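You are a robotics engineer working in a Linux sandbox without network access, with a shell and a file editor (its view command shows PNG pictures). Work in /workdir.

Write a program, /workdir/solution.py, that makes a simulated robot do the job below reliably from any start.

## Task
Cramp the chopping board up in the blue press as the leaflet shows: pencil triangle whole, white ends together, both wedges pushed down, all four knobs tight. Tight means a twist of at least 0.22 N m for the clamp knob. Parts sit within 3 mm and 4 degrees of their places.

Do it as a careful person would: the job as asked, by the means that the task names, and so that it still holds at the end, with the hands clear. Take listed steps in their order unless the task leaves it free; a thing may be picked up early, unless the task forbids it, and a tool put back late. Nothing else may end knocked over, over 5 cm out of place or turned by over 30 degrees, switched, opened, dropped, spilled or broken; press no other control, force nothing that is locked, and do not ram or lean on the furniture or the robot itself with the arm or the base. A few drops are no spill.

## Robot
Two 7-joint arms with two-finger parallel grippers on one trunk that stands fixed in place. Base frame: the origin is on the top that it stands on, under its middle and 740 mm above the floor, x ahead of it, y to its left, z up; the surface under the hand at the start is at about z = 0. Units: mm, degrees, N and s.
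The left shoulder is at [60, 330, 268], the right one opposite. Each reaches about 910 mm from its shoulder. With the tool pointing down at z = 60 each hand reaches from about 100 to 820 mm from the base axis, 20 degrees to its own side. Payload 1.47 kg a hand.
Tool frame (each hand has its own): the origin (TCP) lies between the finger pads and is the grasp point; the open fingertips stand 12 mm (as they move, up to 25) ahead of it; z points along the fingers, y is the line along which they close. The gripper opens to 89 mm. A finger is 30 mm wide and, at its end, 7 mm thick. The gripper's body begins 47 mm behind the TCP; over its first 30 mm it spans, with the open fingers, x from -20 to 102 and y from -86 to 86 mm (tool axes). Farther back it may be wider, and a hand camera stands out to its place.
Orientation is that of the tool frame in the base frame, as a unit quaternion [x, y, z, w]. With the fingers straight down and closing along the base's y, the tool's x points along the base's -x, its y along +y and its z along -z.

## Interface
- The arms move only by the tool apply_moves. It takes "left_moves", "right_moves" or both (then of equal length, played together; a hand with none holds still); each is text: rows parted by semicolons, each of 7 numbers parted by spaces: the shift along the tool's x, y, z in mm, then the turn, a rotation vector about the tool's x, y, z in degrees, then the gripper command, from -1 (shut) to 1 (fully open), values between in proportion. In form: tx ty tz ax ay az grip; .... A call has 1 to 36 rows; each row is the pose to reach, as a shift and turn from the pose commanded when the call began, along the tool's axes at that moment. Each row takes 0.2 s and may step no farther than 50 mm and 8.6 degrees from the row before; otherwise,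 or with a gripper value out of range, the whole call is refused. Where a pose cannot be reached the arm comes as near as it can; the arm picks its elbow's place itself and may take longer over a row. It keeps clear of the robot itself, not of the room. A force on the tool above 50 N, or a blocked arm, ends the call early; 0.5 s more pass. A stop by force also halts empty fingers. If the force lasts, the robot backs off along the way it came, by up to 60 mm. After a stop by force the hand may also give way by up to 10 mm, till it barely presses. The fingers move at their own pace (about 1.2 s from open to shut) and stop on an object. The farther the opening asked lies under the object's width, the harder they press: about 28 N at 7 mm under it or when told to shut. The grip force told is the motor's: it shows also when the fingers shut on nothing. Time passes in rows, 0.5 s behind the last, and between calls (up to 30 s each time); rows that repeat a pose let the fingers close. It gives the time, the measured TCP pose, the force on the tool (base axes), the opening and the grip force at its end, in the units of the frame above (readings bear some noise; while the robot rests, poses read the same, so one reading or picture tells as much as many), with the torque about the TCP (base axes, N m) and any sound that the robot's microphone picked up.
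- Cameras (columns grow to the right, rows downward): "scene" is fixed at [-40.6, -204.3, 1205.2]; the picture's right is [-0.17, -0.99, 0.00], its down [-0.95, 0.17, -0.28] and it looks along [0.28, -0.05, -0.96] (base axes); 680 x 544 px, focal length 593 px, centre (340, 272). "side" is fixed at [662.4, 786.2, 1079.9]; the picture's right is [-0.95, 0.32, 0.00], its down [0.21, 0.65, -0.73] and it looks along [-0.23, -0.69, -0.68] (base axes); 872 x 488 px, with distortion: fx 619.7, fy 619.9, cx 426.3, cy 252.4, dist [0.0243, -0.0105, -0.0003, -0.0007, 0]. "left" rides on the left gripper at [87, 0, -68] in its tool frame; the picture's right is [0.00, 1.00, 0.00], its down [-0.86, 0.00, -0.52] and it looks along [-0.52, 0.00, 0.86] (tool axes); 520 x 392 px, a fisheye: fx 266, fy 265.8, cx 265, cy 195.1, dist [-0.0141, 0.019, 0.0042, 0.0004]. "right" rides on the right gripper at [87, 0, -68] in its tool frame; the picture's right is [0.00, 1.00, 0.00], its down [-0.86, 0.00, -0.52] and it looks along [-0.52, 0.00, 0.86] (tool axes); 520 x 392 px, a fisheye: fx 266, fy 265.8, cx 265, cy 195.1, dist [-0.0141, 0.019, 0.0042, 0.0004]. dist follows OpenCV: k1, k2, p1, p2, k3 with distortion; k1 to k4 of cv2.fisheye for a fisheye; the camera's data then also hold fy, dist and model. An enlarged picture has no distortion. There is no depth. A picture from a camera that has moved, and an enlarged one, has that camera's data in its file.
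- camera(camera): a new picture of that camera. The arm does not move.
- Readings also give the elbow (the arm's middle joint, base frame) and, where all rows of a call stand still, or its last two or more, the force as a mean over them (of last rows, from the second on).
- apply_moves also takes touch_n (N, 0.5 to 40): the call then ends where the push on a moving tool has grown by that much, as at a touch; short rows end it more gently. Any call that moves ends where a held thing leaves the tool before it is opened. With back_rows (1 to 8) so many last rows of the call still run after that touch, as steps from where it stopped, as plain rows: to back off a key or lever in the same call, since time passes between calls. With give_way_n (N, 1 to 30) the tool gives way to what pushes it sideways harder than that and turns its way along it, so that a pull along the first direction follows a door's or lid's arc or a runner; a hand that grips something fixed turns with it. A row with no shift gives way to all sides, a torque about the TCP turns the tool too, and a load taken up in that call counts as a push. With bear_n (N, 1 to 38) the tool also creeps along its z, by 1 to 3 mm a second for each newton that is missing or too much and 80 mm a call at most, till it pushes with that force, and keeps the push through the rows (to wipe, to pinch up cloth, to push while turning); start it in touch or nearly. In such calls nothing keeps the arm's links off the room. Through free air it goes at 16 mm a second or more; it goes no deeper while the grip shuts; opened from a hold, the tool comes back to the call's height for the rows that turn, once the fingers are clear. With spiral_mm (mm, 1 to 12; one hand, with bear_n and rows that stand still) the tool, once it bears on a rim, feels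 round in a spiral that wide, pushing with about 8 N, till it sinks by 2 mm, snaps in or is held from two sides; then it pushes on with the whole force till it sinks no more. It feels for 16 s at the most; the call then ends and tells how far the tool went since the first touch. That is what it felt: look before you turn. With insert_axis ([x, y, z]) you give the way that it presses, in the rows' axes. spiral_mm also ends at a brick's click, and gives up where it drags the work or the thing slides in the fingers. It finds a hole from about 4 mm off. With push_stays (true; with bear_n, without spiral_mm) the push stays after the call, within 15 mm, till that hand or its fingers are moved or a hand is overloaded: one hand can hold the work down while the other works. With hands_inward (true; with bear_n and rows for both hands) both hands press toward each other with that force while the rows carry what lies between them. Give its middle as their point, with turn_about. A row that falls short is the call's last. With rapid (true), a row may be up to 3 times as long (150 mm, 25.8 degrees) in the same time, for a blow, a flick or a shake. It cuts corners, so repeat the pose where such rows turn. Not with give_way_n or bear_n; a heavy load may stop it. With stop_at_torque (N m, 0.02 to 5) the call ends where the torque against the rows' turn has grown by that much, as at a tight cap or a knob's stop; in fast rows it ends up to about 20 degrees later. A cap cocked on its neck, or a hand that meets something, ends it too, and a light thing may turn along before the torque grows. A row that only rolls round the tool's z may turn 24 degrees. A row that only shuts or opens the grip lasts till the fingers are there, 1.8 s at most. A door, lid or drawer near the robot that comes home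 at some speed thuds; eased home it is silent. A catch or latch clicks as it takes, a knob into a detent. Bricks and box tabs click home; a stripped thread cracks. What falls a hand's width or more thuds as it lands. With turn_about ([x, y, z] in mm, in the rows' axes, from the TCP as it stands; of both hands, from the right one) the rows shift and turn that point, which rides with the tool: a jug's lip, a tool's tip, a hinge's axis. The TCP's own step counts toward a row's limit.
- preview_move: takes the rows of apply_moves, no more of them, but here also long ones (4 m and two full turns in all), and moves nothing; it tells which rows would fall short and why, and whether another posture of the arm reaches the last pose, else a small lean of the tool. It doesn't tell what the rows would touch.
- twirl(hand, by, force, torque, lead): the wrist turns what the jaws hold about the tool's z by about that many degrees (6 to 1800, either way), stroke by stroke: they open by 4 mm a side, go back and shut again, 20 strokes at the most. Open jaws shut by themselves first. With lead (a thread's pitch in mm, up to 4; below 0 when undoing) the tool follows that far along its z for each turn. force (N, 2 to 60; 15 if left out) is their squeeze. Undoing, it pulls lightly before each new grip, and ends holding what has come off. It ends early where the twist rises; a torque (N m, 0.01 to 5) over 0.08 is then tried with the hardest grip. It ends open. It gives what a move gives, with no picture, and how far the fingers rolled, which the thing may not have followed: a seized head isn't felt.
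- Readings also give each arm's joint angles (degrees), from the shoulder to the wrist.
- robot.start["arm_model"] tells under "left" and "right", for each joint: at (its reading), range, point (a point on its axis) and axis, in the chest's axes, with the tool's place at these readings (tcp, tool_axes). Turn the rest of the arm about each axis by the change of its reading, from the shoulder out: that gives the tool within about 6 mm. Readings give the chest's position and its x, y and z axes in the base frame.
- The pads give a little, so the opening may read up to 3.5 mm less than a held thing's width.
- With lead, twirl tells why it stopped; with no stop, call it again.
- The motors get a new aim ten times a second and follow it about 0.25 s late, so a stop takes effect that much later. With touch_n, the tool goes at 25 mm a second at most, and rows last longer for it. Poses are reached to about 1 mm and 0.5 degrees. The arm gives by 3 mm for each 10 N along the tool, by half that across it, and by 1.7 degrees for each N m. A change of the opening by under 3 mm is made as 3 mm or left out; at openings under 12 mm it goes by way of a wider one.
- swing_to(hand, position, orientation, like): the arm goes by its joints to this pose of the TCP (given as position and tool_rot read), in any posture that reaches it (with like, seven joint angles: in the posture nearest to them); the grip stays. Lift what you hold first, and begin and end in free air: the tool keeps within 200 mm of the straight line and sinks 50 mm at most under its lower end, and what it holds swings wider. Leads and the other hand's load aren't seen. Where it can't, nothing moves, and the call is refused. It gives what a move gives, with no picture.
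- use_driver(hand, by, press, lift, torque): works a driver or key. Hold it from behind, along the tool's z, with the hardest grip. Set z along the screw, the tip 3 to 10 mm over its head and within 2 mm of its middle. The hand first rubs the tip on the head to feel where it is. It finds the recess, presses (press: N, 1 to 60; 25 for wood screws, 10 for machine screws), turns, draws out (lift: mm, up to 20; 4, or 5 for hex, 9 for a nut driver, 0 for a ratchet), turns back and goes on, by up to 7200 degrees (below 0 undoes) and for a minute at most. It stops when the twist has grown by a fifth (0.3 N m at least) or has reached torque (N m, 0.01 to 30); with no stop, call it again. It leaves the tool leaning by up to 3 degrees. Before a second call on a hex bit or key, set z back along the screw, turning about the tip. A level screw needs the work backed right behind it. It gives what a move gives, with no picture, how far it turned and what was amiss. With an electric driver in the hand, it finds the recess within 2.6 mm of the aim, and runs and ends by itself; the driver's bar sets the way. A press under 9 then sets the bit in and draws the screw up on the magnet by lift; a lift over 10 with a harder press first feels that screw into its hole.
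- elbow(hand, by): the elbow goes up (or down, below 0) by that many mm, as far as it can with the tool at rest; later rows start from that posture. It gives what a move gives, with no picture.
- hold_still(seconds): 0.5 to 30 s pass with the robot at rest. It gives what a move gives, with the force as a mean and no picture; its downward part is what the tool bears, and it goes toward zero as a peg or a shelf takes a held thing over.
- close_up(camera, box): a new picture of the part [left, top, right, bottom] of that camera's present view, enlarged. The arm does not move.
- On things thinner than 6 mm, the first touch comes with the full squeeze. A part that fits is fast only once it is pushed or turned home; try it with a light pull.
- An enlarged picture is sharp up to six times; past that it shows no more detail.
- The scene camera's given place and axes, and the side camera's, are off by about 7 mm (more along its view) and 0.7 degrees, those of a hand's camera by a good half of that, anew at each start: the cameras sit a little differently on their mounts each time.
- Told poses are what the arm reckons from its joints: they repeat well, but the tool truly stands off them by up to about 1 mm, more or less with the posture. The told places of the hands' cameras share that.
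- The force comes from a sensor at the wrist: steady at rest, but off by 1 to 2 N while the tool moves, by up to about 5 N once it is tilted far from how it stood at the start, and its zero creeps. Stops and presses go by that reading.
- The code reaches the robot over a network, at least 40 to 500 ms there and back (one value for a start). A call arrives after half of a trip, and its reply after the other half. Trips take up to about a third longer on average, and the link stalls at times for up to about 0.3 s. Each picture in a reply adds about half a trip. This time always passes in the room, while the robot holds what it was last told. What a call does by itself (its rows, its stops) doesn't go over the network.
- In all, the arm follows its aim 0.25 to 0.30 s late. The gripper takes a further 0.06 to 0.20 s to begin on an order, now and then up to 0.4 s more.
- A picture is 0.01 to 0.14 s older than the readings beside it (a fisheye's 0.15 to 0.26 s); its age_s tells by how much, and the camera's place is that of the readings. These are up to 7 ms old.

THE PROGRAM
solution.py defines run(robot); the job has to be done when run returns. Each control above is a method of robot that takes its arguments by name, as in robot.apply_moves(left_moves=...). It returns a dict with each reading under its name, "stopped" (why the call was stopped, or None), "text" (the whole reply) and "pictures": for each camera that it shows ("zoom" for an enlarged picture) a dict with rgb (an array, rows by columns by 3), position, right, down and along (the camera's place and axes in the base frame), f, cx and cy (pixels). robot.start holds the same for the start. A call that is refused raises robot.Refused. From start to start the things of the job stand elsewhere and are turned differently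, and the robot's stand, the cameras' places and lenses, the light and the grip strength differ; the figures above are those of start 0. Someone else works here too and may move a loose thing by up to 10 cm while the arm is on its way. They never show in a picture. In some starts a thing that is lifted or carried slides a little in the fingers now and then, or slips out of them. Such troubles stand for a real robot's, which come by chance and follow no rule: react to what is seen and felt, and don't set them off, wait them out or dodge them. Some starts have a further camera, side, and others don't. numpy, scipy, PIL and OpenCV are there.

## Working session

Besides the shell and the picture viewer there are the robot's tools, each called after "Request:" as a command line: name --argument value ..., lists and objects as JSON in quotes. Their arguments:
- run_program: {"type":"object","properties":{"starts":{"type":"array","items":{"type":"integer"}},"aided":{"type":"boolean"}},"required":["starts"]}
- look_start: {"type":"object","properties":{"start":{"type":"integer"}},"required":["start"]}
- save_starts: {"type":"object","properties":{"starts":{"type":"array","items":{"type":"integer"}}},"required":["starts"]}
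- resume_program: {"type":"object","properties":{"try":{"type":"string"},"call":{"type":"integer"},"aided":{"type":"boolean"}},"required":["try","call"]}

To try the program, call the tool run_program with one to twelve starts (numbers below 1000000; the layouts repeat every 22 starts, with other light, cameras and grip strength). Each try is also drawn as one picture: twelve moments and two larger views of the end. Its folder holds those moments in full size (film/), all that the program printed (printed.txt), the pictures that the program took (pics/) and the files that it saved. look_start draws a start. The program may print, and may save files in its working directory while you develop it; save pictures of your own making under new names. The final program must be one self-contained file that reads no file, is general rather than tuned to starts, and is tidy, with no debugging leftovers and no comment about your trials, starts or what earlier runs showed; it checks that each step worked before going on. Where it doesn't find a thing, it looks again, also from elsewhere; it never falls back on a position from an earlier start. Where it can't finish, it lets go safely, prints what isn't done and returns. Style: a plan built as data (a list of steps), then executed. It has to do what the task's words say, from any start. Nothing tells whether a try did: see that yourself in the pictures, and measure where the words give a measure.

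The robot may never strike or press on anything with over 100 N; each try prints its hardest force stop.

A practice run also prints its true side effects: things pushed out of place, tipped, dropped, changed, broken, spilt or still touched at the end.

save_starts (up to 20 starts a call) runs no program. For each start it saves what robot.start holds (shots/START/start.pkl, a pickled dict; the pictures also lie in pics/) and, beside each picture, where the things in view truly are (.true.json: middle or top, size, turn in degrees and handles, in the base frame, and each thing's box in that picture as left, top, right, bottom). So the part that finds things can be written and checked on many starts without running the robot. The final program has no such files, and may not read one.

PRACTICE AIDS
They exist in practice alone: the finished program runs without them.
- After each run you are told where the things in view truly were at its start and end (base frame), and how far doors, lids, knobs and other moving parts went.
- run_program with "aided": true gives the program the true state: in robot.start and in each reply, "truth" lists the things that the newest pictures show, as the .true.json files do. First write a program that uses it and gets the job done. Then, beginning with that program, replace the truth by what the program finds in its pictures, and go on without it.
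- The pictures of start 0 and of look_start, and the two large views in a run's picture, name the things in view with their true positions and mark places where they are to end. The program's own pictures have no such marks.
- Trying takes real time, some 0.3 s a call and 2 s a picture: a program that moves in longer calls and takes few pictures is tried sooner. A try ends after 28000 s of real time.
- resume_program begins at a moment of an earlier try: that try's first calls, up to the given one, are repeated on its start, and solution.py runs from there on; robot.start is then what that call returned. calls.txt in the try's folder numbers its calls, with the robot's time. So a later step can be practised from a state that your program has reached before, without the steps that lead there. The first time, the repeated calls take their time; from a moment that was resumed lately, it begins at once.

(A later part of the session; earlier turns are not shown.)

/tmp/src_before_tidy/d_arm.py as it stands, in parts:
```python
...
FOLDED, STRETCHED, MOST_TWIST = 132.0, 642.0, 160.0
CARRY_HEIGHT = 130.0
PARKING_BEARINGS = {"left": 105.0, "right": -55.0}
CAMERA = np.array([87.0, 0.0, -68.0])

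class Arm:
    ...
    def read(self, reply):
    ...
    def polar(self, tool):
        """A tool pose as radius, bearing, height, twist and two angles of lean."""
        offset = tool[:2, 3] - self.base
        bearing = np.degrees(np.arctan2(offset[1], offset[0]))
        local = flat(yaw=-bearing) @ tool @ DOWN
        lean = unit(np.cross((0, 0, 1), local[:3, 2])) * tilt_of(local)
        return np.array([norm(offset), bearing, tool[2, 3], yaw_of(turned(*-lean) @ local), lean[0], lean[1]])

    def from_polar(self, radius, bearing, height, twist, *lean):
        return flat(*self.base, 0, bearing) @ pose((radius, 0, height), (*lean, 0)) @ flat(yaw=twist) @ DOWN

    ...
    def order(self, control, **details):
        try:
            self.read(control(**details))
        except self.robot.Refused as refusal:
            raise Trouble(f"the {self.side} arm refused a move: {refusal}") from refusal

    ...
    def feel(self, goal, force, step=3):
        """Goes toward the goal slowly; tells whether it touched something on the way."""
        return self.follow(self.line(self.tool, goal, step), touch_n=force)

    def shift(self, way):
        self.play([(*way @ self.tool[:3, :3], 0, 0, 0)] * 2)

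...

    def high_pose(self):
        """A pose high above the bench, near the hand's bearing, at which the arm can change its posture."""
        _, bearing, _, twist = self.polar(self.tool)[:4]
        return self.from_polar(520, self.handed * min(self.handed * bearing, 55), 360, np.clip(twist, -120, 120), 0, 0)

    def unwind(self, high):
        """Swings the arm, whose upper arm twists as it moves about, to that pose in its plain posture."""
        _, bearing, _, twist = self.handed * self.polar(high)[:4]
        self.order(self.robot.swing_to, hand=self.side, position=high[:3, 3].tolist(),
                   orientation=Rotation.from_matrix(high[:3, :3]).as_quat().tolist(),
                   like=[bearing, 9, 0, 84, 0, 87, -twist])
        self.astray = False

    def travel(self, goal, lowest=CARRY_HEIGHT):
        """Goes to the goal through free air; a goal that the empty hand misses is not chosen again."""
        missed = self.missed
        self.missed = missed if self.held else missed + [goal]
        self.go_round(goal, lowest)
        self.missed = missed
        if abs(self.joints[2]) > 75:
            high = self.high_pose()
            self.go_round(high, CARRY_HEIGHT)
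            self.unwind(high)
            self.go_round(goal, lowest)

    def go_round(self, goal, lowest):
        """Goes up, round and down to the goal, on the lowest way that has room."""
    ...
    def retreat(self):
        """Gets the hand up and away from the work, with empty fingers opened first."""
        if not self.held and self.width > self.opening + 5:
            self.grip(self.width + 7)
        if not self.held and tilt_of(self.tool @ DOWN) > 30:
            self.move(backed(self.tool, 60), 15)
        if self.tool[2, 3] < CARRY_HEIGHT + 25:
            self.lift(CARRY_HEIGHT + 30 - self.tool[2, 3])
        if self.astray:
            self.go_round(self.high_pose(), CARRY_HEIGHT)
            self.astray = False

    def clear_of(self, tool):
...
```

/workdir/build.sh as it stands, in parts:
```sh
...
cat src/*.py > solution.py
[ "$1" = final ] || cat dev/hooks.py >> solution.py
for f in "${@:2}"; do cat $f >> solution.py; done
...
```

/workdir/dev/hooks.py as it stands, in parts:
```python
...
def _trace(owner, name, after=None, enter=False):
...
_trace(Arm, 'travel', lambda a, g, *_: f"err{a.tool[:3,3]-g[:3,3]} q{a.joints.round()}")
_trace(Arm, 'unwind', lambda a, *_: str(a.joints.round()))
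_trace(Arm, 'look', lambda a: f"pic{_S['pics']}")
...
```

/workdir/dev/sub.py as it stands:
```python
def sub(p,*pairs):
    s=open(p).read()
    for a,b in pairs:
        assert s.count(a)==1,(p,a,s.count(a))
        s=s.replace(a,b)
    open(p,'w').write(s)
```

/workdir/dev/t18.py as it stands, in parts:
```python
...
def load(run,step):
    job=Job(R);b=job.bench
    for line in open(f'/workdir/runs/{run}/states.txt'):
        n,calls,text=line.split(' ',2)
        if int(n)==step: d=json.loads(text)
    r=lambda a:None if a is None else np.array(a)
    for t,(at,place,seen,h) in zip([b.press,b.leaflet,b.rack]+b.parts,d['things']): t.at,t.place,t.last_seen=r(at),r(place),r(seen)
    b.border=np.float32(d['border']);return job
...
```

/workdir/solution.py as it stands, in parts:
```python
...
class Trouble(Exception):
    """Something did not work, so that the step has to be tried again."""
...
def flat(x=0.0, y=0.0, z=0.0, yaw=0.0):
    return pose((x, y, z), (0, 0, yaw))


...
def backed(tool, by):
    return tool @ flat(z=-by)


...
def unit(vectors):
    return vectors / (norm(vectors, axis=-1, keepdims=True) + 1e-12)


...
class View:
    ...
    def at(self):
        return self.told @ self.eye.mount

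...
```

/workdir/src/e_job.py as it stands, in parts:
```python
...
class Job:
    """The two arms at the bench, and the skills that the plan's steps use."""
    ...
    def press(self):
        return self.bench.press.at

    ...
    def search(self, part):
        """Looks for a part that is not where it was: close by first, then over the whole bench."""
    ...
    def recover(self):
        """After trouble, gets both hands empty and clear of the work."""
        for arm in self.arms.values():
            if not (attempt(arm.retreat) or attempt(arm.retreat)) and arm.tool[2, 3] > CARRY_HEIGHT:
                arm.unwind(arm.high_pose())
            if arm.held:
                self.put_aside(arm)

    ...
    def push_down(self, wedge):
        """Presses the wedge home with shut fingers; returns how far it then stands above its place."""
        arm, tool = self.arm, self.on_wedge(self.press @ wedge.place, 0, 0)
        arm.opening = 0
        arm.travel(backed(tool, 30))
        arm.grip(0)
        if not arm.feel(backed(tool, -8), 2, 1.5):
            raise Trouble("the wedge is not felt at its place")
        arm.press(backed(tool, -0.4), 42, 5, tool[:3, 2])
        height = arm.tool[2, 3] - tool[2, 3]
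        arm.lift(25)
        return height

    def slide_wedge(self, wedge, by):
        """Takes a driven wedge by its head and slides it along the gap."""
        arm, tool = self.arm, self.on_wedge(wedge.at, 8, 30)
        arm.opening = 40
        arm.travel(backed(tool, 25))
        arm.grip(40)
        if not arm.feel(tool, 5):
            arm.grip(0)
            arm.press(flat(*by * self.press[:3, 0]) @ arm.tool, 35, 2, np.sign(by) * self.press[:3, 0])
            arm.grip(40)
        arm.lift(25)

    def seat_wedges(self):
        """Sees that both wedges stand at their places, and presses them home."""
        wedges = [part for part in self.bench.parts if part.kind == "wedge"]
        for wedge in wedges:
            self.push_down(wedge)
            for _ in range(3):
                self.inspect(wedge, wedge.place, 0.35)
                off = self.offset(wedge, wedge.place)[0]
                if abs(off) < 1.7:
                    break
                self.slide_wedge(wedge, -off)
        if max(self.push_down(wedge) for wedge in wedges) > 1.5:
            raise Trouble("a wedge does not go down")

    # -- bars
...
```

Request:
resume_program --try "035_start20" --call 394

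```text
start 20: the program ran to its end; ended at 848 s after 6 calls; force stops 0; side effects: pp caul0 is still touched; picture: runs/037_start20/film.png
truly, at the start (base frame, mm): marked stave middle [372.0, -576.0, 10.0], turned -100.0 degrees; marked stave middle [293.0, -41.0, 10.0], turned 84.0 degrees; marked stave middle [255.0, -496.0, 10.0], turned -92.0 degrees; marked stave middle [197.0, 184.0, 10.0], turned -99.0 degrees; marked stave middle [297.0, -683.0, 10.0], turned -87.0 degrees; marked stave middle [205.0, 34.0, 10.0], turned -92.0 degrees; green packing strip middle [475.0, -133.0, 9.0], turned -5.0 degrees; clamping bar middle [427.0, 297.0, 11.0], turned 175.0 degrees; red wedge middle [615.0, 16.0, 30.0], turned 100.0 degrees; green packing strip middle [525.0, -276.0, 9.0], turned 1.0 degrees; clamping bar middle [467.0, -772.0, 11.0], turned -3.0 degrees; red wedge middle [561.0, 47.0, 30.0], turned -146.0 degrees; clamp knob middle [482.0, -449.0, 15.0], turned 64.0 degrees; clamp knob middle [591.0, -518.0, 15.0], turned 133.0 degrees; clamp knob middle [595.0, -648.0, 15.0], turned -66.0 degrees; clamp knob middle [488.0, 123.0, 15.0], turned 108.0 degrees
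truly, at the end (base frame, mm): marked stave middle [315.0, -161.0, 40.0], turned -90.0 degrees; marked stave middle [315.0, -200.0, 40.0], turned -90.0 degrees; marked stave middle [316.0, -241.0, 40.0], turned -90.0 degrees; marked stave middle [315.0, -283.0, 40.0], turned -90.0 degrees; marked stave middle [316.0, -324.0, 40.0], turned -90.0 degrees; marked stave middle [315.0, -363.0, 40.0], turned -90.0 degrees; green packing strip middle [315.0, -136.0, 39.0], turned -90.0 degrees; clamping bar middle [508.0, -157.0, 335.0], turned 90.0 degrees; red wedge middle [281.0, -406.0, 50.0], turned -90.0 degrees; green packing strip middle [315.0, -391.0, 39.0], turned -90.0 degrees; clamping bar middle [391.0, -269.0, 61.0], turned -90.0 degrees; red wedge middle [349.0, -406.0, 51.0], turned 90.0 degrees; clamp knob middle [482.0, -449.0, 15.0], turned 64.0 degrees; clamp knob middle [591.0, -518.0, 15.0], turned 133.0 degrees; clamp knob middle [595.0, -648.0, 15.0], turned -66.0 degrees; clamp knob middle [488.0, 123.0, 15.0], turned 108.0 degrees
start polar [ 193.5   21.2  125.6 -111.8  -23.3    9.3] q [ 175.3   53.  -129.1  166.5   17.5   68.1  109.3] elbow [-149.8 -272.   471. ] w 28.1
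high polar [ 520.1   21.2  359.8 -111.6    0.1    0. ] q [ 146.8  -18.4 -113.1   83.8  -16.8   88.8  123.2] elbow [ 179.8 -350.9  539. ] w 28.1
the right arm refused a move: it found no way there; nothing moved
unwind False polar [ 520.1   21.2  359.8 -111.6    0.1    0. ] q [ 146.8  -18.4 -113.1   83.8  -16.8   88.8  123.2] elbow [ 179.8 -350.9  539. ] w 28.1
at 480 21 polar [ 480.    21.   359.4 -110.9    0.1    0. ] q [ 132.9   -1.9 -110.7   94.5   -1.8   84.8  112.3] elbow [ 115.1 -316.9  560. ] w 28.1
unwind True polar [ 480.2   21.1  359.9 -111.1   -0.     0. ] q [ 69.3   1.2 -48.8  94.4   0.9  84.9 110.4] elbow [ 111.  -305.9  560. ] w 28.1
```

```bash
cd /workdir; grep -v '^$' runs/033_start2/printed.txt | cut -c1-200 | head -70; tail -45 runs/033_start2/solution.py; python3 -c "
import pickle
s=pickle.load(open('shots/0/start.pkl','rb')); print(s['arm_model']['right']['range'])"; grep -h -A1 "swing_to" runs/03[124]_start*/printed.txt | grep -c unwind; grep -h -c "refused" runs/03[1245]_start*/printed.txt | tr '\n' ' '
```

```text
    elbow {'hand': 'left', 'by': 250} [-96.9, -11.4, -7.1, 107.4, -1.4, 83.7, 1.3]
#4   travel(left (-48.7,735.7,360.0 y105.0 t0.0)) -> None err[ 0.4 -0.4  0. ] q[-97. -11.  -7. 107.  -1.  84.   1.]
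1 G[0.6 (373.0,40.5,27.3 y-75.0 t55.0) o54] (0.0,0.0,17.0 y0.0 t90.0) [ 485.    49.8   27.3 -124.8  -45.2   31.4]
2 G[4.1 (377.1,25.3,28.3 y-45.0 t0.0) o54] (0.0,0.0,13.0 y0.0 t0.0) [476.2  48.3  28.3 -93.3   0.    0. ]
2 G[4.1 (377.1,25.3,28.3 y135.0 t0.0) o54] (0.0,0.0,13.0 y0.0 t0.0) [476.2  48.3  28.3  86.7  -0.   -0. ]
G[0.6 (373.0,40.5,27.3 y-75.0 t55.0) o54]
#5   travel(right (227.2,-822.4,360.0 y180.0 t0.0)) -> None err[0.1 0.2 0.3] q[-68.   9.  -4.  84.   1.  87. 108.]
#7   travel(right (373.0,40.5,87.3 y-75.0 t55.0)) -> None err[0.6 0.4 0.1] q[ 43.  53.  35.  78. -51. 111. 161.]
[ 42.6  53.3  35.3  77.9 -51.1 111.  161.1]
from [ 485.    49.8   87.3 -124.8  -45.2   31.4] to [515.   53.7 102.7  81.3 -34.6   5.3]
TEXT time: 29.0 | left_position: [-48.3, 735.1, 360.1] | left_tool_rot: [0.608, 0.794, 0.002, -0.002] | left_force: [-0.2, 0.2, 0.2] | left_moment: [-0.03, -0.03, 0.01] | left_gripper_width: 88.8 | le
the right arm fell short of its aim [ 59.5  75.   30.5  24.2 -63.3 121.   86.9] [597.   50.7 129.8 -73.9 -42.5  24.7]
PLAN = [_wrapstep(n, st) for n, st in enumerate(PLAN)]
_attempt = attempt
def attempt(action, *a, **k):
    def act():
        try: action(*a, **k)
        except Trouble: print('!!TROUBLE', end=' '); raise
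    return _attempt(act)
_run = run
def run(robot):
    _S['t0'] = _time.time()
    try: _run(_Robot(robot))
    except Exception: print('!!CRASH', _tb.format_exc())
    print(f"END calls {_S['calls']} pics {_S['pics']} t{_S['t']} real{_time.time()-_S['t0']:.0f}")
    print('\n' * 3000)

_STATE='{"things": [[[[1.0, -0.00057, 0.0, 315.78881], [0.00057, 1.0, 0.0, -270.41688], [0.0, 0.0, 1.0, 0.0], [0.0, 0.0, 0.0, 1.0]], null, null, null], [[[0.99571, 0.09251, 0.0, 590.8395], [-0.09251, 0.99571, 0.0, -226.44301], [0.0, 0.0, 1.0, 0.0], [0.0, 0.0, 0.0, 1.0]], null, null, null], [[[1.0, -0.00063, 0.0, 490.72359], [0.00063, 1.0, 0.0, 25.42005], [0.0, 0.0, 1.0, 0.0], [0.0, 0.0, 0.0, 1.0]], null, null, null], [[[1.0, 0.00165, 0.0, 316.54544], [-0.00165, 1.0, 0.0, -161.58426], [0.0, 0.0, 1.0, 40.0], [0.0, 0.0, 0.0, 1.0]], [[1.0, 0.0, 0.0, 0.0], [0.0, 1.0, 0.0, 109.0], [0.0, 0.0, 1.0, 40.0], [0.0, 0.0, 0.0, 1.0]], [[1.0, 0.0006, 0.0, 315.6598], [-0.0006, 1.0, 0.0, -594.98296], [0.0, 0.0, 1.0, 10.0], [0.0, 0.0, 0.0, 1.0]], null], [[[1.0, -0.00057, 0.0, 315.99025], [0.00057, 1.0, 0.0, -200.43339], [0.0, 0.0, 1.0, 40.0], [0.0, 0.0, 0.0, 1.0]], [[1.0, 0.0, 0.0, 0.0], [0.0, 1.0, 0.0, 70.0], [0.0, 0.0, 1.0, 40.0], [0.0, 0.0, 0.0, 1.0]], [[-0.99909, 0.04273, 0.0, 327.28025], [-0.04273, -0.99909, 0.0, -42.97941], [0.0, 0.0, 1.0, 10.0], [0.0, 0.0, 0.0, 1.0]], null], [[[1.0, -0.00121, 0.0, 316.2502], [0.00121, 1.0, 0.0, -241.54282], [0.0, 0.0, 1.0, 40.0], [0.0, 0.0, 0.0, 1.0]], [[1.0, 0.0, 0.0, 0.0], [0.0, 1.0, 0.0, 29.0], [0.0, 0.0, 1.0, 40.0], [0.0, 0.0, 0.0, 1.0]], [[0.99617, -0.08739, 0.0, 264.78889], [0.08739, 0.99617, 0.0, -533.25241], [0.0, 0.0, 1.0, 10.0], [0.0, 0.0, 0.0, 1.0]], null], [[[1.0, 0.00187, 0.0, 316.16141], [-0.00187, 1.0, 0.0, -282.68994], [0.0, 0.0, 1.0, 40.0], [0.0, 0.0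, 0.0, 1.0]], [[1.0, 0.0, 0.0, 0.0], [0.0, 1.0, 0.0, -13.0], [0.0, 0.0, 1.0, 40.0], [0.0, 0.0, 0.0, 1.0]], [[0.99613, -0.08793, 0.0, 241.59137], [0.08793, 0.99613, 0.0, 124.18509], [0.0, 0.0, 1.0, 10.0], [0.0, 0.0, 0.0, 1.0]], null], [[[0.99999, -0.00379, 0.0, 316.71247], [0.00379, 0.99999, 0.0, -324.37843], [0.0, 0.0, 1.0, 40.0], [0.0, 0.0, 0.0, 1.0]], [[1.0, 0.0, 0.0, 0.0], [0.0, 1.0, 0.0, -54.0], [0.0, 0.0, 1.0, 40.0], [0.0, 0.0, 0.0, 1.0]], [[0.99914, 0.04153, 0.0, 191.33188], [-0.04153, 0.99914, 0.0, -662.63171], [0.0, 0.0, 1.0, 10.0], [0.0, 0.0, 0.0, 1.0]], null], [[[1.0, -0.00038, 0.0, 316.6107], [0.00038, 1.0, 0.0, -362.61032], [0.0, 0.0, 1.0, 40.0], [0.0, 0.0, 0.0, 1.0]], [[1.0, 0.0, 0.0, 0.0], [0.0, 1.0, 0.0, -93.0], [0.0, 0.0, 1.0, 40.0], [0.0, 0.0, 0.0, 1.0]], [[1.0, 0.0011, 0.0, 258.86594], [-0.0011, 1.0, 0.0, 46.76383], [0.0, 0.0, 1.0, 10.0], [0.0, 0.0, 0.0, 1.0]], null], [[[1.0, 0.00231, 0.0, 316.26991], [-0.00231, 1.0, 0.0, -137.22845], [0.0, 0.0, 1.0, 39.0], [0.0, 0.0, 0.0, 1.0]], [[1.0, 0.0, 0.0, 0.0], [0.0, 1.0, 0.0, 134.0], [0.0, 0.0, 1.0, 39.0], [0.0, 0.0, 0.0, 1.0]], [[-0.28705, -0.95792, 0.0, 528.52565], [0.95792, -0.28705, 0.0, -152.78162], [0.0, 0.0, 1.0, 9.0], [0.0, 0.0, 0.0, 1.0]], null], [[[1.0, -0.00137, 0.0, 317.49985], [0.00137, 1.0, 0.0, -392.20127], [0.0, 0.0, 1.0, 39.0], [0.0, 0.0, 0.0, 1.0]], [[1.0, 0.0, 0.0, 0.0], [0.0, 1.0, 0.0, -122.0], [0.0, 0.0, 1.0, 39.0], [0.0, 0.0, 0.0, 1.0]], [[0.20625, -0.9785, 0.0, 463.30151], [0.9785, 0.20625, 0.0, -398.05884], [0.0, 0.0, 1.0, 9.0], [0.0, 0.0, 0.0, 1.0]], null], [[[0.00153, 1.0, 0.00013, 351.28841], [-0.99654, 0.00153, -0.08305, -407.31735], [-0.08305, 0.0, 0.99655, 50.89637], [0.0, 0.0, 0.0, 1.0]], [[0.0, 1.0, 0.0, 34.0], [-0.99655, 0.0, -0.08305, -136.49136], [-0.08305, 0.0, 0.99655, 50.89637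], [0.0, 0.0, 0.0, 1.0]], [[0.99999, 0.00343, 0.0, 475.52716], [-0.00343, 0.99999, 0.0, -549.4498], [0.0, 0.0, 1.0, 30.0], [0.0, 0.0, 0.0, 1.0]], null], [[[-0.00183, 1.0, -0.00015, 283.09591], [-0.99654, -0.00183, -0.08305, -405.87892], [-0.08305, 0.0, 0.99655, 50.89637], [0.0, 0.0, 0.0, 1.0]], [[0.0, 1.0, 0.0, -34.0], [-0.99655, 0.0, -0.08305, -136.49136], [-0.08305, 0.0, 0.99655, 50.89637], [0.0, 0.0, 0.0, 1.0]], [[-0.71051, -0.70369, 0.0, 376.11734], [0.70369, -0.71051, 0.0, 24.94613], [0.0, 0.0, 1.0, 30.0], [0.0, 0.0, 0.0, 1.0]], null], [[[0.00057, 1.0, 0.0, 240.78882], [-1.0, 0.00057, 0.0, -270.4595], [0.0, 0.0, 1.0, 61.0], [0.0, 0.0, 0.0, 1.0]], [[0.0, 1.0, 0.0, -75.0], [-1.0, 0.0, 0.0, 0.0], [0.0, 0.0, 1.0, 61.0], [0.0, 0.0, 0.0, 1.0]], [[-0.99998, 0.00645, 0.0, 281.10845], [-0.00645, -0.99998, 0.0, 204.90537], [0.0, 0.0, 1.0, 11.0], [0.0, 0.0, 0.0, 1.0]], null], [[[0.00057, 1.0, 0.0, 390.7888], [-1.0, 0.00057, 0.0, -270.37425], [0.0, 0.0, 1.0, 61.0], [0.0, 0.0, 0.0, 1.0]], [[0.0, 1.0, 0.0, 75.0], [-1.0, 0.0, 0.0, 0.0], [0.0, 0.0, 1.0, 61.0], [0.0, 0.0, 0.0, 1.0]], [[0.99994, -0.0112, 0.0, 326.3367], [0.0112, 0.99994, 0.0, -586.47888], [0.0, 0.0, 1.0, 11.0], [0.0, 0.0, 0.0, 1.0]], null], [[[1.0, -0.00057, 0.0, 240.69107], [0.00057, 1.0, 0.0, -98.45953], [0.0, 0.0, 1.0, 87.0], [0.0, 0.0, 0.0, 1.0]], [[1.0, 0.0, 0.0, -75.0], [0.0, 1.0, 0.0, 172.0], [0.0, 0.0, 1.0, 87.0], [0.0, 0.0, 0.0, 1.0]], [[0.8754, 0.4834, 0.0, 576.94639], [-0.4834, 0.8754, 0.0, -657.79084], [0.0, 0.0, 1.0, 15.0], [0.0, 0.0, 0.0, 1.0]], 72.8], [[[1.0, -0.00057, 0.0, 390.69105], [0.00057, 1.0, 0.0, -98.37428], [0.0, 0.0, 1.0, 87.0], [0.0, 0.0, 0.0, 1.0]], [[1.0, 0.0, 0.0, 75.0], [0.0, 1.0, 0.0, 172.0], [0.0, 0.0, 1.0, 87.0], [0.0, 0.0, 0.0, 1.0]], [[0.50003, -0.86601, 0.0, 350.36044], [0.86601,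 0.50003, 0.0, 50.19798], [0.0, 0.0, 1.0, 15.0], [0.0, 0.0, 0.0, 1.0]], 72.8], [[[-0.05839, -0.99829, 0.0, 559.09947], [0.99829, -0.05839, 0.0, 180.81141], [0.0, 0.0, 1.0, 15.0], [0.0, 0.0, 0.0, 1.0]], null, null, null], [[[1.0, -0.00057, 0.0, 390.88655], [0.00057, 1.0, 0.0, -442.37423], [0.0, 0.0, 1.0, 87.0], [0.0, 0.0, 0.0, 1.0]], [[1.0, 0.0, 0.0, 75.0], [0.0, 1.0, 0.0, -172.0], [0.0, 0.0, 1.0, 87.0], [0.0, 0.0, 0.0, 1.0]], [[0.50005, 0.866, 0.0, 376.60474], [-0.866, 0.50005, 0.0, -750.41545], [0.0, 0.0, 1.0, 15.0], [0.0, 0.0, 0.0, 1.0]], 72.8]], "border": [[[633.581787109375, -743.4662475585938]], [[632.4683227539062, -715.4884033203125]], [[575.5487060546875, 181.30679321289062]], [[574.2230224609375, 187.80604553222656]], [[570.5110473632812, 193.30322265625]], [[564.9779663085938, 196.96148681640625]], [[299.0813903808594, 282.34197998046875]], [[90.09237670898438, 219.0263214111328]], [[80.96051788330078, -675.9615478515625]], [[319.3836975097656, -859.296630859375]], [[325.15716552734375, -862.5623168945312]], [[331.7408752441406, -863.3700561523438]], [[338.13250732421875, -861.5968017578125]]], "eyes": [[[[1.0, -0.00204, -0.00213, 1.98347], [0.00205, 0.99999, 0.00384, -0.73354], [0.00212, -0.00385, 0.99999, -2.06107], [0.0, 0.0, 0.0, 1.0]], [0.28110000491142273, 0.2773599922657013]], [[[1.0, -0.00144, -0.00104, 2.8681], [0.00144, 1.0, -0.00237, -0.11331], [0.00105, 0.00236, 1.0, -3.10598], [0.0, 0.0, 0.0, 1.0]], [0.2965500056743622, 0.2928999960422516]]]}'
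def run(robot):
    _S['t0']=_time.time()
    robot=_Robot(robot); job=Job(robot); _load(job,_STATE)
    b=job.bench; knob=[p for p in b.parts if p.kind=='knob' and p.place is None][0]
    arm=job.use('right')
    o=Arm.order
    def order(s,control,**d):
        def c(**k):
            r=control(**k)
            if _S.get('v'): print('TEXT',r['text'][:700].replace('\n',' | '))
            return r
        o(s,c,**d)
    Arm.order=order
    knob.at=flat(377.1,25.3,13,45)@FLIPPED
    ways=loose_grasps(arm,knob)
    for m,g,r in ways[:8]: print(m,_s(g),_p(r),arm.polar(g.tool))
    g=min((w for w in ways),key=lambda w:norm(w[1].tool[:3,3]-(373,40.5,27.3))+abs(yaw_of(w[1].tool)+75))
    print(_s(g[1]))
    tool=raised(g[1].tool,60)
    arm.travel(arm.high_pose())
    arm.travel(tool)
    print(arm.joints)
    hold=inv(g[1].tool)@g[1].at
    goal=raised(flat(375,75,0,-45)@g[2]@inv(hold),70)
    print('from',arm.polar(tool),'to',arm.polar(goal))
    _S['v']=1
    try: arm.travel(goal)
    except Trouble as t: print(t, arm.joints, arm.polar(arm.tool))
    print('\n'*3000)
[[-175.0, 175.0], [-116.0, 118.0], [-175.0, 175.0], [-3.0, 181.0], [-175.0, 175.0], [-95.0, 178.0], [-175.0, 175.0]]
17
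0 0 0 0 0 0 0 0 0 0 0 0 0 0 0 0 0 0 0 0 0 0 0 0 0 0 0 0 1 0 0 0 0 0 0 0 0 0 0 0 
```

```bash
cd /workdir; for f in runs/03[124]_start*/printed.txt; do grep -B2 -A1 "swing_to" $f | grep -E "elbow|unwind|travel" | sed -E 's/.*elbow \{[^}]*\} /  e /; s/.*unwind\(/U /' | cut -c1-110; done | head -70
```

```text
  e [42.4, -78.4, -16.9, 172.4, -30.0, 70.9, 42.9]
  e [91.2, -24.3, -143.4, 87.9, 4.1, 62.5, -63.4]
U right (370.0,-747.5,360.0 y5.9 t0.0)) -> None [-51.   9.  -2.  84.   0.  87. -60.]
U right (557.2,-177.7,360.0 y-44.3 t0.0)) -> None [17.  9.  0. 84. -0. 87. 62.]
  e [-5.8, -54.5, -6.3, 169.5, 15.6, 69.0, -105.3]
  e [-33.2, -13.2, 113.0, 129.6, -11.1, 42.6, 88.4]
U right (358.3,96.0,360.0 y-18.8 t0.0)) -> None [53.  9.  2. 84. -0. 87. 74.]
  e [175.3, 82.9, -117.1, 169.0, 37.1, 90.2, 95.5]
  e [81.1, 16.9, -63.6, 83.8, 15.0, 88.6, 108.4]
U right (516.5,-80.9,360.0 y-90.1 t0.0)) -> None [ 29.   9.  -0.  84.  -0.  87. 119.]
  e [-34.6, -17.0, 112.9, 127.1, -6.3, 43.5, 86.5]
U right (358.3,96.0,360.0 y-20.7 t0.0)) -> None [53.  9.  2. 84. -0. 87. 76.]
  e [-118.0, -31.1, 164.1, 95.7, -12.6, 44.1, 65.6]
U right (432.6,32.8,360.0 y-8.3 t0.0)) -> None [41.  9.  4. 84. -0. 87. 53.]
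  e [89.7, -18.7, -138.5, 96.6, 5.1, 57.7, -57.7]
U right (402.5,-721.3,360.0 y4.0 t0.0)) -> None [-48.   9.  -1.  84.   0.  87. -53.]
  e [-26.4, -13.2, 107.8, 130.6, -10.4, 42.7, 88.6]
U right (358.3,96.0,360.0 y-19.6 t0.0)) -> None [53.  9.  2. 84. -0. 87. 75.]
U right (358.3,96.0,360.0 y-7.9 t0.0)) -> None [53.  9.  2. 84. -0. 87. 63.]
  e [-51.3, -16.4, 127.2, 122.4, -9.6, 48.1, 96.2]
U right (358.3,96.0,360.0 y-28.4 t0.0)) -> None [53.  9.  2. 84. -0. 87. 84.]
U right (537.4,-123.8,360.0 y-4.5 t0.0)) -> None [24.  9. -1. 84. -0. 87. 28.]
  e [-36.8, -14.3, 116.9, 127.7, -10.1, 43.0, 88.6]
U right (358.3,96.0,360.0 y-20.0 t0.0)) -> None [53.  9.  2. 84. -0. 87. 75.]
  e [88.6, -25.7, -139.8, 87.4, 1.5, 62.5, -61.7]
U right (368.6,-748.6,360.0 y5.5 t0.0)) -> None [-51.   9.  -3.  84.   0.  87. -59.]
  e [-69.9, -11.4, 147.0, 122.7, -18.6, 49.1, 102.9]
U right (358.3,96.0,360.0 y-28.6 t0.0)) -> None [52.  9.  4. 84. -0. 87. 84.]
  e [-10.0, -9.2, 77.0, 139.4, -16.4, 35.7, 79.4]
U right (358.3,96.0,360.0 y-5.1 t0.0)) -> None [53.  9.  2. 84. -0. 87. 60.]
  e [-7.5, -14.9, 76.9, 141.0, -7.6, 35.6, 75.5]
U right (358.3,96.0,360.0 y-7.7 t0.0)) -> None [53.  9.  2. 84. -0. 87. 63.]
U right (358.3,96.0,360.0 y-17.1 t0.0)) -> None [55.  9.  0. 84. -0. 87. 72.]
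```

```bash
cd /workdir; python3 - <<'E'
import re,glob
for f in sorted(glob.glob('runs/03[14]_start*/printed.txt')):
    out=[];cur=None;n=0
    for l in open(f):
        if '=====' in l and ('drive the' in l): cur=['drive '+l.split('drive the ')[1][:5]]; out.append(cur); mode='d'
        elif '=====' in l: cur=None
        if '>> push_down' in l:
            n+=1; cur=['push '+re.search(r'wedge\(([0-9.]+)',l)[1]] if n<=2 else None; mode='p'
            if cur: out.append(cur)
        if cur is not None and ('shift(' in l or ('feel(' in l and '-> True' in l)):
            m=re.search(r'\| \(([-0-9.]+),([-0-9.]+),([-0-9.]+) .*f\[(.*?)\]',l); fz=float(m[4].split()[2])
            if mode=='p': cur.append(f'{float(m[3])-105.2:.1f}/{fz:.0f}')
            else:
                p=re.search(r'part\(([-0-9.]+),([-0-9.]+),([-0-9.]+)',l)
                if p: cur.append(f'{float(p[3])-50.9:.1f}/{fz:.0f}')
    print(f.split('/')[1])
    for c in out: print('   ',c[0],' '.join(c[1:][-5:] if c[0][0]=='d' else c[1:]))
E
```

```text
031_start22
    drive back  3.0/16 1.9/16 1.1/17 -0.2/18 -0.2/-0
    drive front 1.4/25 1.2/23 0.7/22 0.6/23 0.4/1
    push 298.9 -0.8/0 -0.8/0
    push 230.9 0.6/1 0.5/2 0.4/7 0.4/9 0.3/13 0.3/16 0.2/16 0.1/18 -1.0/18 -0.9/1
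031_start25
    drive back  6.5/16 5.2/17 2.4/14 0.3/15 0.3/-0
    drive front 5.7/14 3.9/16 1.7/12 -0.2/15 -0.2/-1
    push 281.5 0.0/0 0.3/3 0.2/8 0.1/10 0.0/12 -0.1/16 -0.1/17 -0.4/18 -0.9/20 -0.9/0
    push 349.5 0.1/1 0.1/3 0.0/6 0.0/8 -0.1/10 -0.2/15 -0.2/16 -0.3/18 -0.4/20 -1.7/22 -1.4/1
031_start27
    drive back  2.7/15 1.6/15 1.1/16 -0.2/17 -0.2/-0
    drive front 3.5/18 0.7/15 0.6/17 0.3/20 0.4/-0
    push 281.2 -0.8/-0 -0.8/-0
    push 349.2 -0.7/0 -0.5/-0
031_start29
    drive back  1.6/15 0.8/15 0.5/17 0.0/19 -0.1/0
    drive front 2.0/19 1.1/20 0.4/19 -1.2/20 -1.3/-1
    push 349.3 0.5/1 0.4/3 0.4/8 0.4/9 0.3/11 -0.2/13 -0.3/14 -1.3/18 -1.2/1
    push 281.3 3.1/1 3.1/5 2.9/12 2.3/14 2.0/18 0.5/21 -0.2/21 -1.2/22 -1.1/1
031_start30
    drive back  4.6/16 3.8/19 2.0/18 0.1/18 0.1/1
    drive front 6.7/15 3.9/14 2.9/16 0.1/13 0.1/1
    push 229.9 1.1/1 1.0/4 0.4/8 0.4/10 0.4/12 0.3/14 -0.3/17 -0.7/19 -0.6/1
    push 297.9 3.8/1 3.7/5 3.5/11 3.3/14 3.2/18 1.5/21 1.1/24 -1.6/22 -1.5/1
031_start33
    drive back  3.4/17 2.0/15 0.7/18 -0.7/18 -0.7/-1
    drive front 2.4/12 0.6/12 0.5/14 -0.5/15 -0.6/-2
    push 231.4 -0.2/1 -0.2/2 -0.3/8 -0.3/10 -0.4/12 -0.5/16 -0.6/17 -0.7/2
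    push 299.4 -0.6/0 -0.6/2 -0.6/1
031_start34
    drive back  2.8/15 1.5/15 0.9/16 0.2/20 0.1/-0
    drive front 2.6/19 1.7/19 0.5/18 -0.6/21 -0.7/0
    push 281.4 -1.3/0 -1.2/0
    push 349.4 -0.2/0 -0.2/3 -0.3/7 -0.3/9 -0.6/11 -0.7/12 -0.5/0
031_start36
    drive back  1.4/14 1.3/16 1.0/17 -0.2/17 -0.2/-1
    drive front 3.7/14 3.3/19 2.4/20 -0.5/17 -0.5/1
    push 280.2 0.3/1 0.2/3 0.2/9 0.2/10 0.0/12 -0.3/16 -0.5/16 -0.5/19 -1.8/19 -1.8/2
    push 348.2 1.0/0 0.9/5 0.8/10 0.8/14 0.1/15 -0.2/16 -0.9/18 -0.8/1
031_start37
    drive back  6.0/17 3.2/14 1.8/17 0.0/15 0.0/-2
    drive front 7.5/11 4.2/10 2.2/13 0.0/12 0.0/0
    push 349.8 0.4/0 0.3/3 0.2/8 0.2/10 0.2/11 0.1/16 0.0/17 0.0/19 -0.6/22 -0.4/2
    push 281.8 0.6/0 0.5/3 0.5/8 0.4/9 0.1/12 -0.2/14 -1.1/15 -1.1/1
031_start38
    drive back  2.0/23 1.4/25 1.2/24 1.1/24 1.0/-1
    drive front 3.5/16 2.5/17 0.8/17 0.2/19 0.2/-0
    push 348.5 1.5/1 1.5/5 1.4/12 0.6/14 0.6/17 0.5/17 0.4/22 0.1/23 -0.3/24 -0.9/26 -0.7/1
    push 280.5 -0.2/0 -0.2/3 -0.4/8 -0.3/10 -0.3/11 -0.3/14 -0.4/16 -0.5/18 -1.0/20 -0.9/1
034_start23
    drive back  3.2/9 2.7/13 1.5/16 0.2/18 0.1/-0
    drive front 3.7/15 2.9/18 2.6/18 0.0/15 0.0/-2
    push 349.4 1.6/0 1.5/3 1.4/10 0.8/12 -0.1/14 -0.5/15 -1.2/17 -1.3/-0
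    push 281.4 8.4/-0 8.3/4 8.0/10 8.0/14 7.8/16 6.9/20 4.8/21 3.6/23 1.1/23 0.9/24 -0.5/27 -1.0/28 -1.0/0
034_start26
    drive back  6.0/9 4.0/10 0.5/8 0.4/11 0.4/2
    drive front 4.9/16 3.8/16 1.6/14 0.4/15 0.5/-0
    push 349.4 0.0/0 0.1/3 0.0/6 -0.1/8 -0.3/10 -2.0/10 -1.8/1
    push 281.4 1.1/-0 1.0/4 0.9/9 0.7/13 0.6/15 -0.3/16 -1.1/16 -1.0/0
034_start28
    drive back  2.2/14 1.2/19 0.6/17 -0.2/20 -0.4/-1
    drive front 6.1/16 4.5/16 2.9/14 0.3/17 0.3/2
    push 349.0 0.8/1 0.7/5 0.7/8 0.9/12 0.2/14 0.0/17 -0.3/17 -1.0/20 -0.9/0
    push 281.0 0.9/0 0.9/4 1.1/9 0.9/13 0.9/14 0.7/18 -1.1/20 -0.8/1
034_start31
    drive back  4.1/14 2.1/19 1.7/19 0.0/19 0.1/-1
    drive front 7.5/9 5.8/9 2.8/8 0.2/11 0.2/0
    push 349.3 4.6/1 4.6/6 4.5/12 4.3/16 4.2/21 3.3/24 2.8/27 0.6/25 -0.8/28 -0.4/0
    push 281.3 -0.2/1 -0.2/3 -0.3/7 -0.5/8 -0.6/10 -0.8/11 -0.8/1
034_start32
    drive back  3.7/19 3.0/19 1.0/19 0.3/19 0.1/-0
    drive front 3.8/10 1.9/12 1.0/14 0.2/15 0.2/-1
    push 280.9 0.8/0 0.7/4 0.9/7 0.7/10 -0.2/14 -0.4/15 -0.7/16 -0.7/1
    push 348.9 3.3/0 3.3/4 3.2/11 3.2/14 1.7/16 0.8/18 -0.1/20 -0.6/22 -2.7/20 -2.7/0
034_start39
    drive back  2.4/16 0.8/15 0.5/16 0.1/19 0.0/-0
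    drive front 2.7/23 2.6/20 1.7/23 1.6/23 1.5/-0
    push 348.9 0.7/0 0.9/6 0.8/7 -1.5/8 -1.4/1
    push 280.9 4.8/0 4.7/4 4.7/12 4.6/14 4.4/22 4.3/25 3.9/29 1.0/27 -1.7/25 -1.6/1
034_start40
    drive back  3.3/20 1.2/19 0.5/20 -0.8/22 -1.2/0
    drive front 1.8/18 1.3/20 0.5/22 -0.3/22 -0.4/-0
    push 279.3 1.6/0 1.3/5 1.3/11 1.2/16 0.4/17 0.1/18 -0.1/20 -1.2/22 -1.3/1
    push 347.3 3.1/1 3.0/5 3.0/11 2.9/14 2.7/17 1.9/20 1.3/23 -0.7/25 -0.5/3
034_start41
    drive back  2.2/12 0.8/13 0.4/15 0.0/17 -0.1/-1
    drive front 8.0/12 5.8/12 3.3/12 0.4/11 0.4/-1
    push 281.6 -0.1/1 0.0/2 -0.1/8 -0.1/10 -0.1/11 -0.4/15 -0.6/18 -0.6/1
    push 349.6 -1.2/1 -1.2/1
034_start46
    drive back  2.0/24 1.8/23 1.5/22 0.6/24 0.5/-2
    drive front 1.6/23 1.3/22 1.0/21 0.7/23 0.6/-1
    push 348.4 3.6/-0 3.6/4 3.5/11 3.5/15 3.1/20 2.4/23 -1.0/20 -0.9/1
    push 280.4 2.4/0 2.3/4 2.3/12 2.2/15 1.9/21 -0.1/20 -0.3/21 -1.1/24 -1.0/-0
034_start57
    drive back  6.2/14 3.1/13 1.0/14 -0.4/15 -0.4/1
    drive front 7.3/9 5.2/10 3.6/10 -0.2/10 -0.2/0
    push 281.4 -0.1/1 0.0/3 -0.2/7 -0.2/9 -0.2/9 -0.7/11 -0.6/1
    push 349.4 0.2/0 0.3/3 0.2/7 0.1/8 0.1/11 -0.1/14 -0.4/16 -0.7/18 -0.6/1
```

```bash
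cd /workdir; cat dev/sub.py; python3 - <<'E'
import sys; sys.path.insert(0,'dev')
from sub import sub
sub('src/d_arm.py',
('''    def high_pose(self):
        """A pose high above the bench, near the hand's bearing, at which the arm can change its posture."""
        _, bearing, _, twist = self.polar(self.tool)[:4]
        return self.from_polar(520, self.handed * min(self.handed * bearing, 55), 360, np.clip(twist, -120, 120), 0, 0)

    def unwind(self, high):
        """Swings the arm, whose upper arm twists as it moves about, to that pose in its plain posture."""
        _, bearing, _, twist = self.handed * self.polar(high)[:4]
        self.order(self.robot.swing_to, hand=self.side, position=high[:3, 3].tolist(),
                   orientation=Rotation.from_matrix(high[:3, :3]).as_quat().tolist(),
                   like=[bearing, 9, 0, 84, 0, 87, -twist])
        self.astray = False
''','''    def high_pose(self, radius):
        """A pose high above the bench, near the hand's bearing, at which the arm can change its posture."""
        _, bearing, _, twist = self.polar(self.tool)[:4]
        bearing = self.handed * min(self.handed * bearing, 55)
        return self.from_polar(radius, bearing, 360, np.clip(twist, -120, 120), 0, 0)

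    def swing(self):
        """Swings the arm up into its plain posture; tells whether the robot found a way."""
        high = self.high_pose(PLAIN_RADIUS)
        _, bearing, _, twist = self.handed * self.polar(high)[:4]
        try:
            self.read(self.robot.swing_to(hand=self.side, position=high[:3, 3].tolist(),
                                          orientation=Rotation.from_matrix(high[:3, :3]).as_quat().tolist(),
                                          like=[bearing, 9, 0, 84, 0, 87, -twist]))
        except self.robot.Refused:
            return False
        self.astray = False
        return True

    def unwind(self):
        """Undoes the twist that the upper arm gathers as it moves about; that is easiest where it stands upright."""
        for radius in (PLAIN_RADIUS, UPRIGHT_RADIUS):
            self.go_round(self.high_pose(radius), CARRY_HEIGHT)
            if self.swing():
                return
'''),
('''            high = self.high_pose()
            self.go_round(high, CARRY_HEIGHT)
            self.unwind(high)
            self.go_round(goal, lowest)
''','''            self.unwind()
            self.go_round(goal, lowest)
'''),
('''            self.go_round(self.high_pose(), CARRY_HEIGHT)
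            self.astray = False
''','''            self.unwind()
            self.astray = False
'''),
('''CARRY_HEIGHT = 130.0
''','''CARRY_HEIGHT = 130.0
PLAIN_RADIUS, UPRIGHT_RADIUS = 520.0, 480.0
'''))
sub('src/e_job.py',
('arm.unwind(arm.high_pose())','arm.swing()'),
('backed(tool, -0.4), 42','backed(tool, 0.3), 42'),
('''    def slide_wedge(self, wedge, by):
        """Takes a driven wedge by its head and slides it along the gap."""''','''    def slide_wedge(self, wedge, way):
        """Takes a driven wedge by its head and slides it by that way."""'''),
('arm.press(flat(*by * self.press[:3, 0]) @ arm.tool, 35, 2, np.sign(by) * self.press[:3, 0])','arm.press(flat(*way) @ arm.tool, 35, 2, unit(way))'),
('''        """Sees that both wedges stand at their places, and presses them home."""''','''        """Sees that both wedges stand at their places and presses them home; one that slips too deep is drawn back."""'''),
('''                self.slide_wedge(wedge, -off)
        if max(self.push_down(wedge) for wedge in wedges) > 1.5:
            raise Trouble("a wedge does not go down")
''','''                self.slide_wedge(wedge, -off * self.press[:3, 0])
        for wedge in wedges:
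            height = self.push_down(wedge)
            if height < -2:
                self.slide_wedge(wedge, -height * wedge.at[:3, 2])
                height = self.push_down(wedge)
            if height > 1.5:
                raise Trouble("a wedge does not go down")
'''))
sub('dev/hooks.py',("_trace(Arm, 'unwind', lambda a, *_: str(a.joints.round()))","_trace(Arm, 'swing', lambda a, *_: str(a.joints.round()))"))
E
awk 'length>120' src/*.py; cat src/*.py > solution.py; cat >> solution.py <<'E'

np.set_printoptions(precision=1, suppress=True, linewidth=200)
def run(robot):
    job = Job(robot); arm = job.arm
    def st(tag): print(tag, 'polar', arm.polar(arm.tool), 'q', arm.joints, 'elbow', arm.elbow, 'w', arm.width)
    arm.opening = 0
    arm.room = lambda *a, **k: 16
    swing = arm.swing
    def traced():
        st('before'); r = swing(); st(f'swing {r}'); return r
    arm.swing = traced
    goal = arm.tool
    arm.unwind()
    arm.go_round(goal, CARRY_HEIGHT); st('back')
E
```

```text
def sub(p,*pairs):
    s=open(p).read()
    for a,b in pairs:
        assert s.count(a)==1,(p,a,s.count(a))
        s=s.replace(a,b)
    open(p,'w').write(s)
```

Request:
resume_program --try "035_start20" --call 394

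```text
start 20: the program ran to its end; ended at 849 s after 8 calls; force stops 0; side effects: pp caul0 is still touched; picture: runs/038_start20/film.png
truly, at the start (base frame, mm): marked stave middle [372.0, -576.0, 10.0], turned -100.0 degrees; marked stave middle [293.0, -41.0, 10.0], turned 84.0 degrees; marked stave middle [255.0, -496.0, 10.0], turned -92.0 degrees; marked stave middle [197.0, 184.0, 10.0], turned -99.0 degrees; marked stave middle [297.0, -683.0, 10.0], turned -87.0 degrees; marked stave middle [205.0, 34.0, 10.0], turned -92.0 degrees; green packing strip middle [475.0, -133.0, 9.0], turned -5.0 degrees; clamping bar middle [427.0, 297.0, 11.0], turned 175.0 degrees; red wedge middle [615.0, 16.0, 30.0], turned 100.0 degrees; green packing strip middle [525.0, -276.0, 9.0], turned 1.0 degrees; clamping bar middle [467.0, -772.0, 11.0], turned -3.0 degrees; red wedge middle [561.0, 47.0, 30.0], turned -146.0 degrees; clamp knob middle [482.0, -449.0, 15.0], turned 64.0 degrees; clamp knob middle [591.0, -518.0, 15.0], turned 133.0 degrees; clamp knob middle [595.0, -648.0, 15.0], turned -66.0 degrees; clamp knob middle [488.0, 123.0, 15.0], turned 108.0 degrees
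truly, at the end (base frame, mm): marked stave middle [315.0, -161.0, 40.0], turned -90.0 degrees; marked stave middle [315.0, -200.0, 40.0], turned -90.0 degrees; marked stave middle [316.0, -241.0, 40.0], turned -90.0 degrees; marked stave middle [315.0, -283.0, 40.0], turned -90.0 degrees; marked stave middle [316.0, -324.0, 40.0], turned -90.0 degrees; marked stave middle [315.0, -363.0, 40.0], turned -90.0 degrees; green packing strip middle [315.0, -136.0, 39.0], turned -90.0 degrees; clamping bar middle [241.0, -271.0, 103.0], turned 90.0 degrees; red wedge middle [281.0, -406.0, 50.0], turned -90.0 degrees; green packing strip middle [315.0, -391.0, 39.0], turned -90.0 degrees; clamping bar middle [391.0, -269.0, 61.0], turned -90.0 degrees; red wedge middle [349.0, -406.0, 51.0], turned 90.0 degrees; clamp knob middle [482.0, -449.0, 15.0], turned 64.0 degrees; clamp knob middle [591.0, -518.0, 15.0], turned 133.0 degrees; clamp knob middle [595.0, -648.0, 15.0], turned -66.0 degrees; clamp knob middle [488.0, 123.0, 15.0], turned 108.0 degrees
before polar [ 520.1   21.2  359.8 -111.6    0.1    0. ] q [ 146.8  -18.4 -113.1   83.8  -16.8   88.8  123.2] elbow [ 179.8 -350.9  539. ] w 28.1
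swing False polar [ 520.1   21.2  359.8 -111.6    0.1    0. ] q [ 146.8  -18.4 -113.1   83.8  -16.8   88.8  123.2] elbow [ 179.8 -350.9  539. ] w 28.1
before polar [ 479.8   21.3  359.5 -111.7    0.2   -0.1] q [ 133.2   -1.8 -110.8   94.6   -1.6   84.8  112.9] elbow [ 115. -317.  560.] w 28.1
swing False polar [ 479.8   21.3  359.5 -111.7    0.2   -0.1] q [ 133.2   -1.8 -110.8   94.6   -1.6   84.8  112.9] elbow [ 115. -317.  560.] w 28.1
back polar [ 194.    21.2  126.  -111.7  -23.6    9.3] q [ 174.2   53.9 -127.8  166.3   18.6   68.4  108.2] elbow [-152.  -267.   467.1] w 28.1
```

```bash
cd /workdir; cat src/*.py > solution.py; cat >> solution.py <<'E'

np.set_printoptions(precision=1, suppress=True, linewidth=200)
def run(robot):
    job = Job(robot); arm = job.arm
    def st(tag): print(tag, arm.polar(arm.tool)[:4], 'q', arm.joints)
    arm.opening = 0
    arm.room = lambda *a, **k: 16
    def sw(high, like, tag):
        try:
            arm.read(robot.swing_to(hand='right', position=high[:3, 3].tolist(), orientation=Rotation.from_matrix(high[:3, :3]).as_quat().tolist(), like=[float(v) for v in like]))
        except robot.Refused as r:
            print(tag, 'refused'); return False
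        st(tag); return True
    goal = arm.tool
    h520, h480 = arm.high_pose(520), arm.high_pose(480)
    arm.go_round(h520, CARRY_HEIGHT); st('520'); q0 = arm.joints.copy()
    plain = np.array([21.2, 9, 0, 84, 0, 87, 111.8])
    for share in (1, 0.75, 0.5, 0.3):
        if sw(h520, q0 + share * (plain - q0), f'share {share}'):
            sw(h520, plain, 'then plain'); break
    sw(h520, q0, 'back to twisted')
    if abs(arm.joints[2]) < 75:
        for q in (0.5, 1): sw(h520, plain + q * (q0 - plain), 'back in stages')
    arm.go_round(h480, CARRY_HEIGHT); st('480')
    for k in range(3): sw(h480, plain, '480 in place')
    sw(h520, plain, 'to 520')
    arm.go_round(goal, CARRY_HEIGHT); st('goal')
E
```

```text
(no output)
```

Request:
resume_program --try "035_start20" --call 394

```text
start 20: the program ran to its end; ended at 858 s after 14 calls; force stops 0; side effects: pp caul0 is still touched; picture: runs/039_start20/film.png
truly, at the start (base frame, mm): marked stave middle [372.0, -576.0, 10.0], turned -100.0 degrees; marked stave middle [293.0, -41.0, 10.0], turned 84.0 degrees; marked stave middle [255.0, -496.0, 10.0], turned -92.0 degrees; marked stave middle [197.0, 184.0, 10.0], turned -99.0 degrees; marked stave middle [297.0, -683.0, 10.0], turned -87.0 degrees; marked stave middle [205.0, 34.0, 10.0], turned -92.0 degrees; green packing strip middle [475.0, -133.0, 9.0], turned -5.0 degrees; clamping bar middle [427.0, 297.0, 11.0], turned 175.0 degrees; red wedge middle [615.0, 16.0, 30.0], turned 100.0 degrees; green packing strip middle [525.0, -276.0, 9.0], turned 1.0 degrees; clamping bar middle [467.0, -772.0, 11.0], turned -3.0 degrees; red wedge middle [561.0, 47.0, 30.0], turned -146.0 degrees; clamp knob middle [482.0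, -449.0, 15.0], turned 64.0 degrees; clamp knob middle [591.0, -518.0, 15.0], turned 133.0 degrees; clamp knob middle [595.0, -648.0, 15.0], turned -66.0 degrees; clamp knob middle [488.0, 123.0, 15.0], turned 108.0 degrees
truly, at the end (base frame, mm): marked stave middle [315.0, -161.0, 40.0], turned -90.0 degrees; marked stave middle [315.0, -200.0, 40.0], turned -90.0 degrees; marked stave middle [316.0, -241.0, 40.0], turned -90.0 degrees; marked stave middle [315.0, -283.0, 40.0], turned -90.0 degrees; marked stave middle [316.0, -324.0, 40.0], turned -90.0 degrees; marked stave middle [315.0, -363.0, 40.0], turned -90.0 degrees; green packing strip middle [315.0, -136.0, 39.0], turned -90.0 degrees; clamping bar middle [241.0, -271.0, 102.0], turned 90.0 degrees; red wedge middle [281.0, -406.0, 50.0], turned -90.0 degrees; green packing strip middle [315.0, -391.0, 39.0], turned -90.0 degrees; clamping bar middle [391.0, -269.0, 61.0], turned -90.0 degrees; red wedge middle [349.0, -406.0, 51.0], turned 90.0 degrees; clamp knob middle [482.0, -449.0, 15.0], turned 64.0 degrees; clamp knob middle [591.0, -518.0, 15.0], turned 133.0 degrees; clamp knob middle [595.0, -648.0, 15.0], turned -66.0 degrees; clamp knob middle [488.0, 123.0, 15.0], turned 108.0 degrees
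520 [ 520.    21.2  359.6 -111.5] q [ 147.2  -18.3 -113.6   83.7  -16.7   88.9  123.1]
share 1 refused
share 0.75 refused
share 0.5 refused
share 0.3 refused
back to twisted [ 520.2   21.3  360.4 -111.9] q [ 146.   -19.3 -111.4   83.5  -18.    89.3  124.4]
480 [ 479.4   21.3  359.4 -112.1] q [ 126.9   -2.4 -104.    94.6   -2.4   84.9  113.9]
480 in place [ 479.9   21.2  359.9 -111.8] q [ 52.7   0.7 -31.8  94.6   0.5  84.7 111.5]
480 in place [ 479.9   21.2  360.1 -111.9] q [ 52.9   0.7 -32.   94.6   0.5  84.7 111.5]
480 in place [ 479.9   21.2  360.1 -111.9] q [ 52.9   0.7 -32.   94.6   0.5  84.7 111.5]
to 520 [ 520.3   21.3  359.7 -111.9] q [ 21.4   9.1  -0.2  84.2   0.   86.7 111.9]
goal [ 193.8   21.   124.9 -111.5] q [ 29.  -37.9  13.3 167.1 -12.1  66.2 135.4]
```

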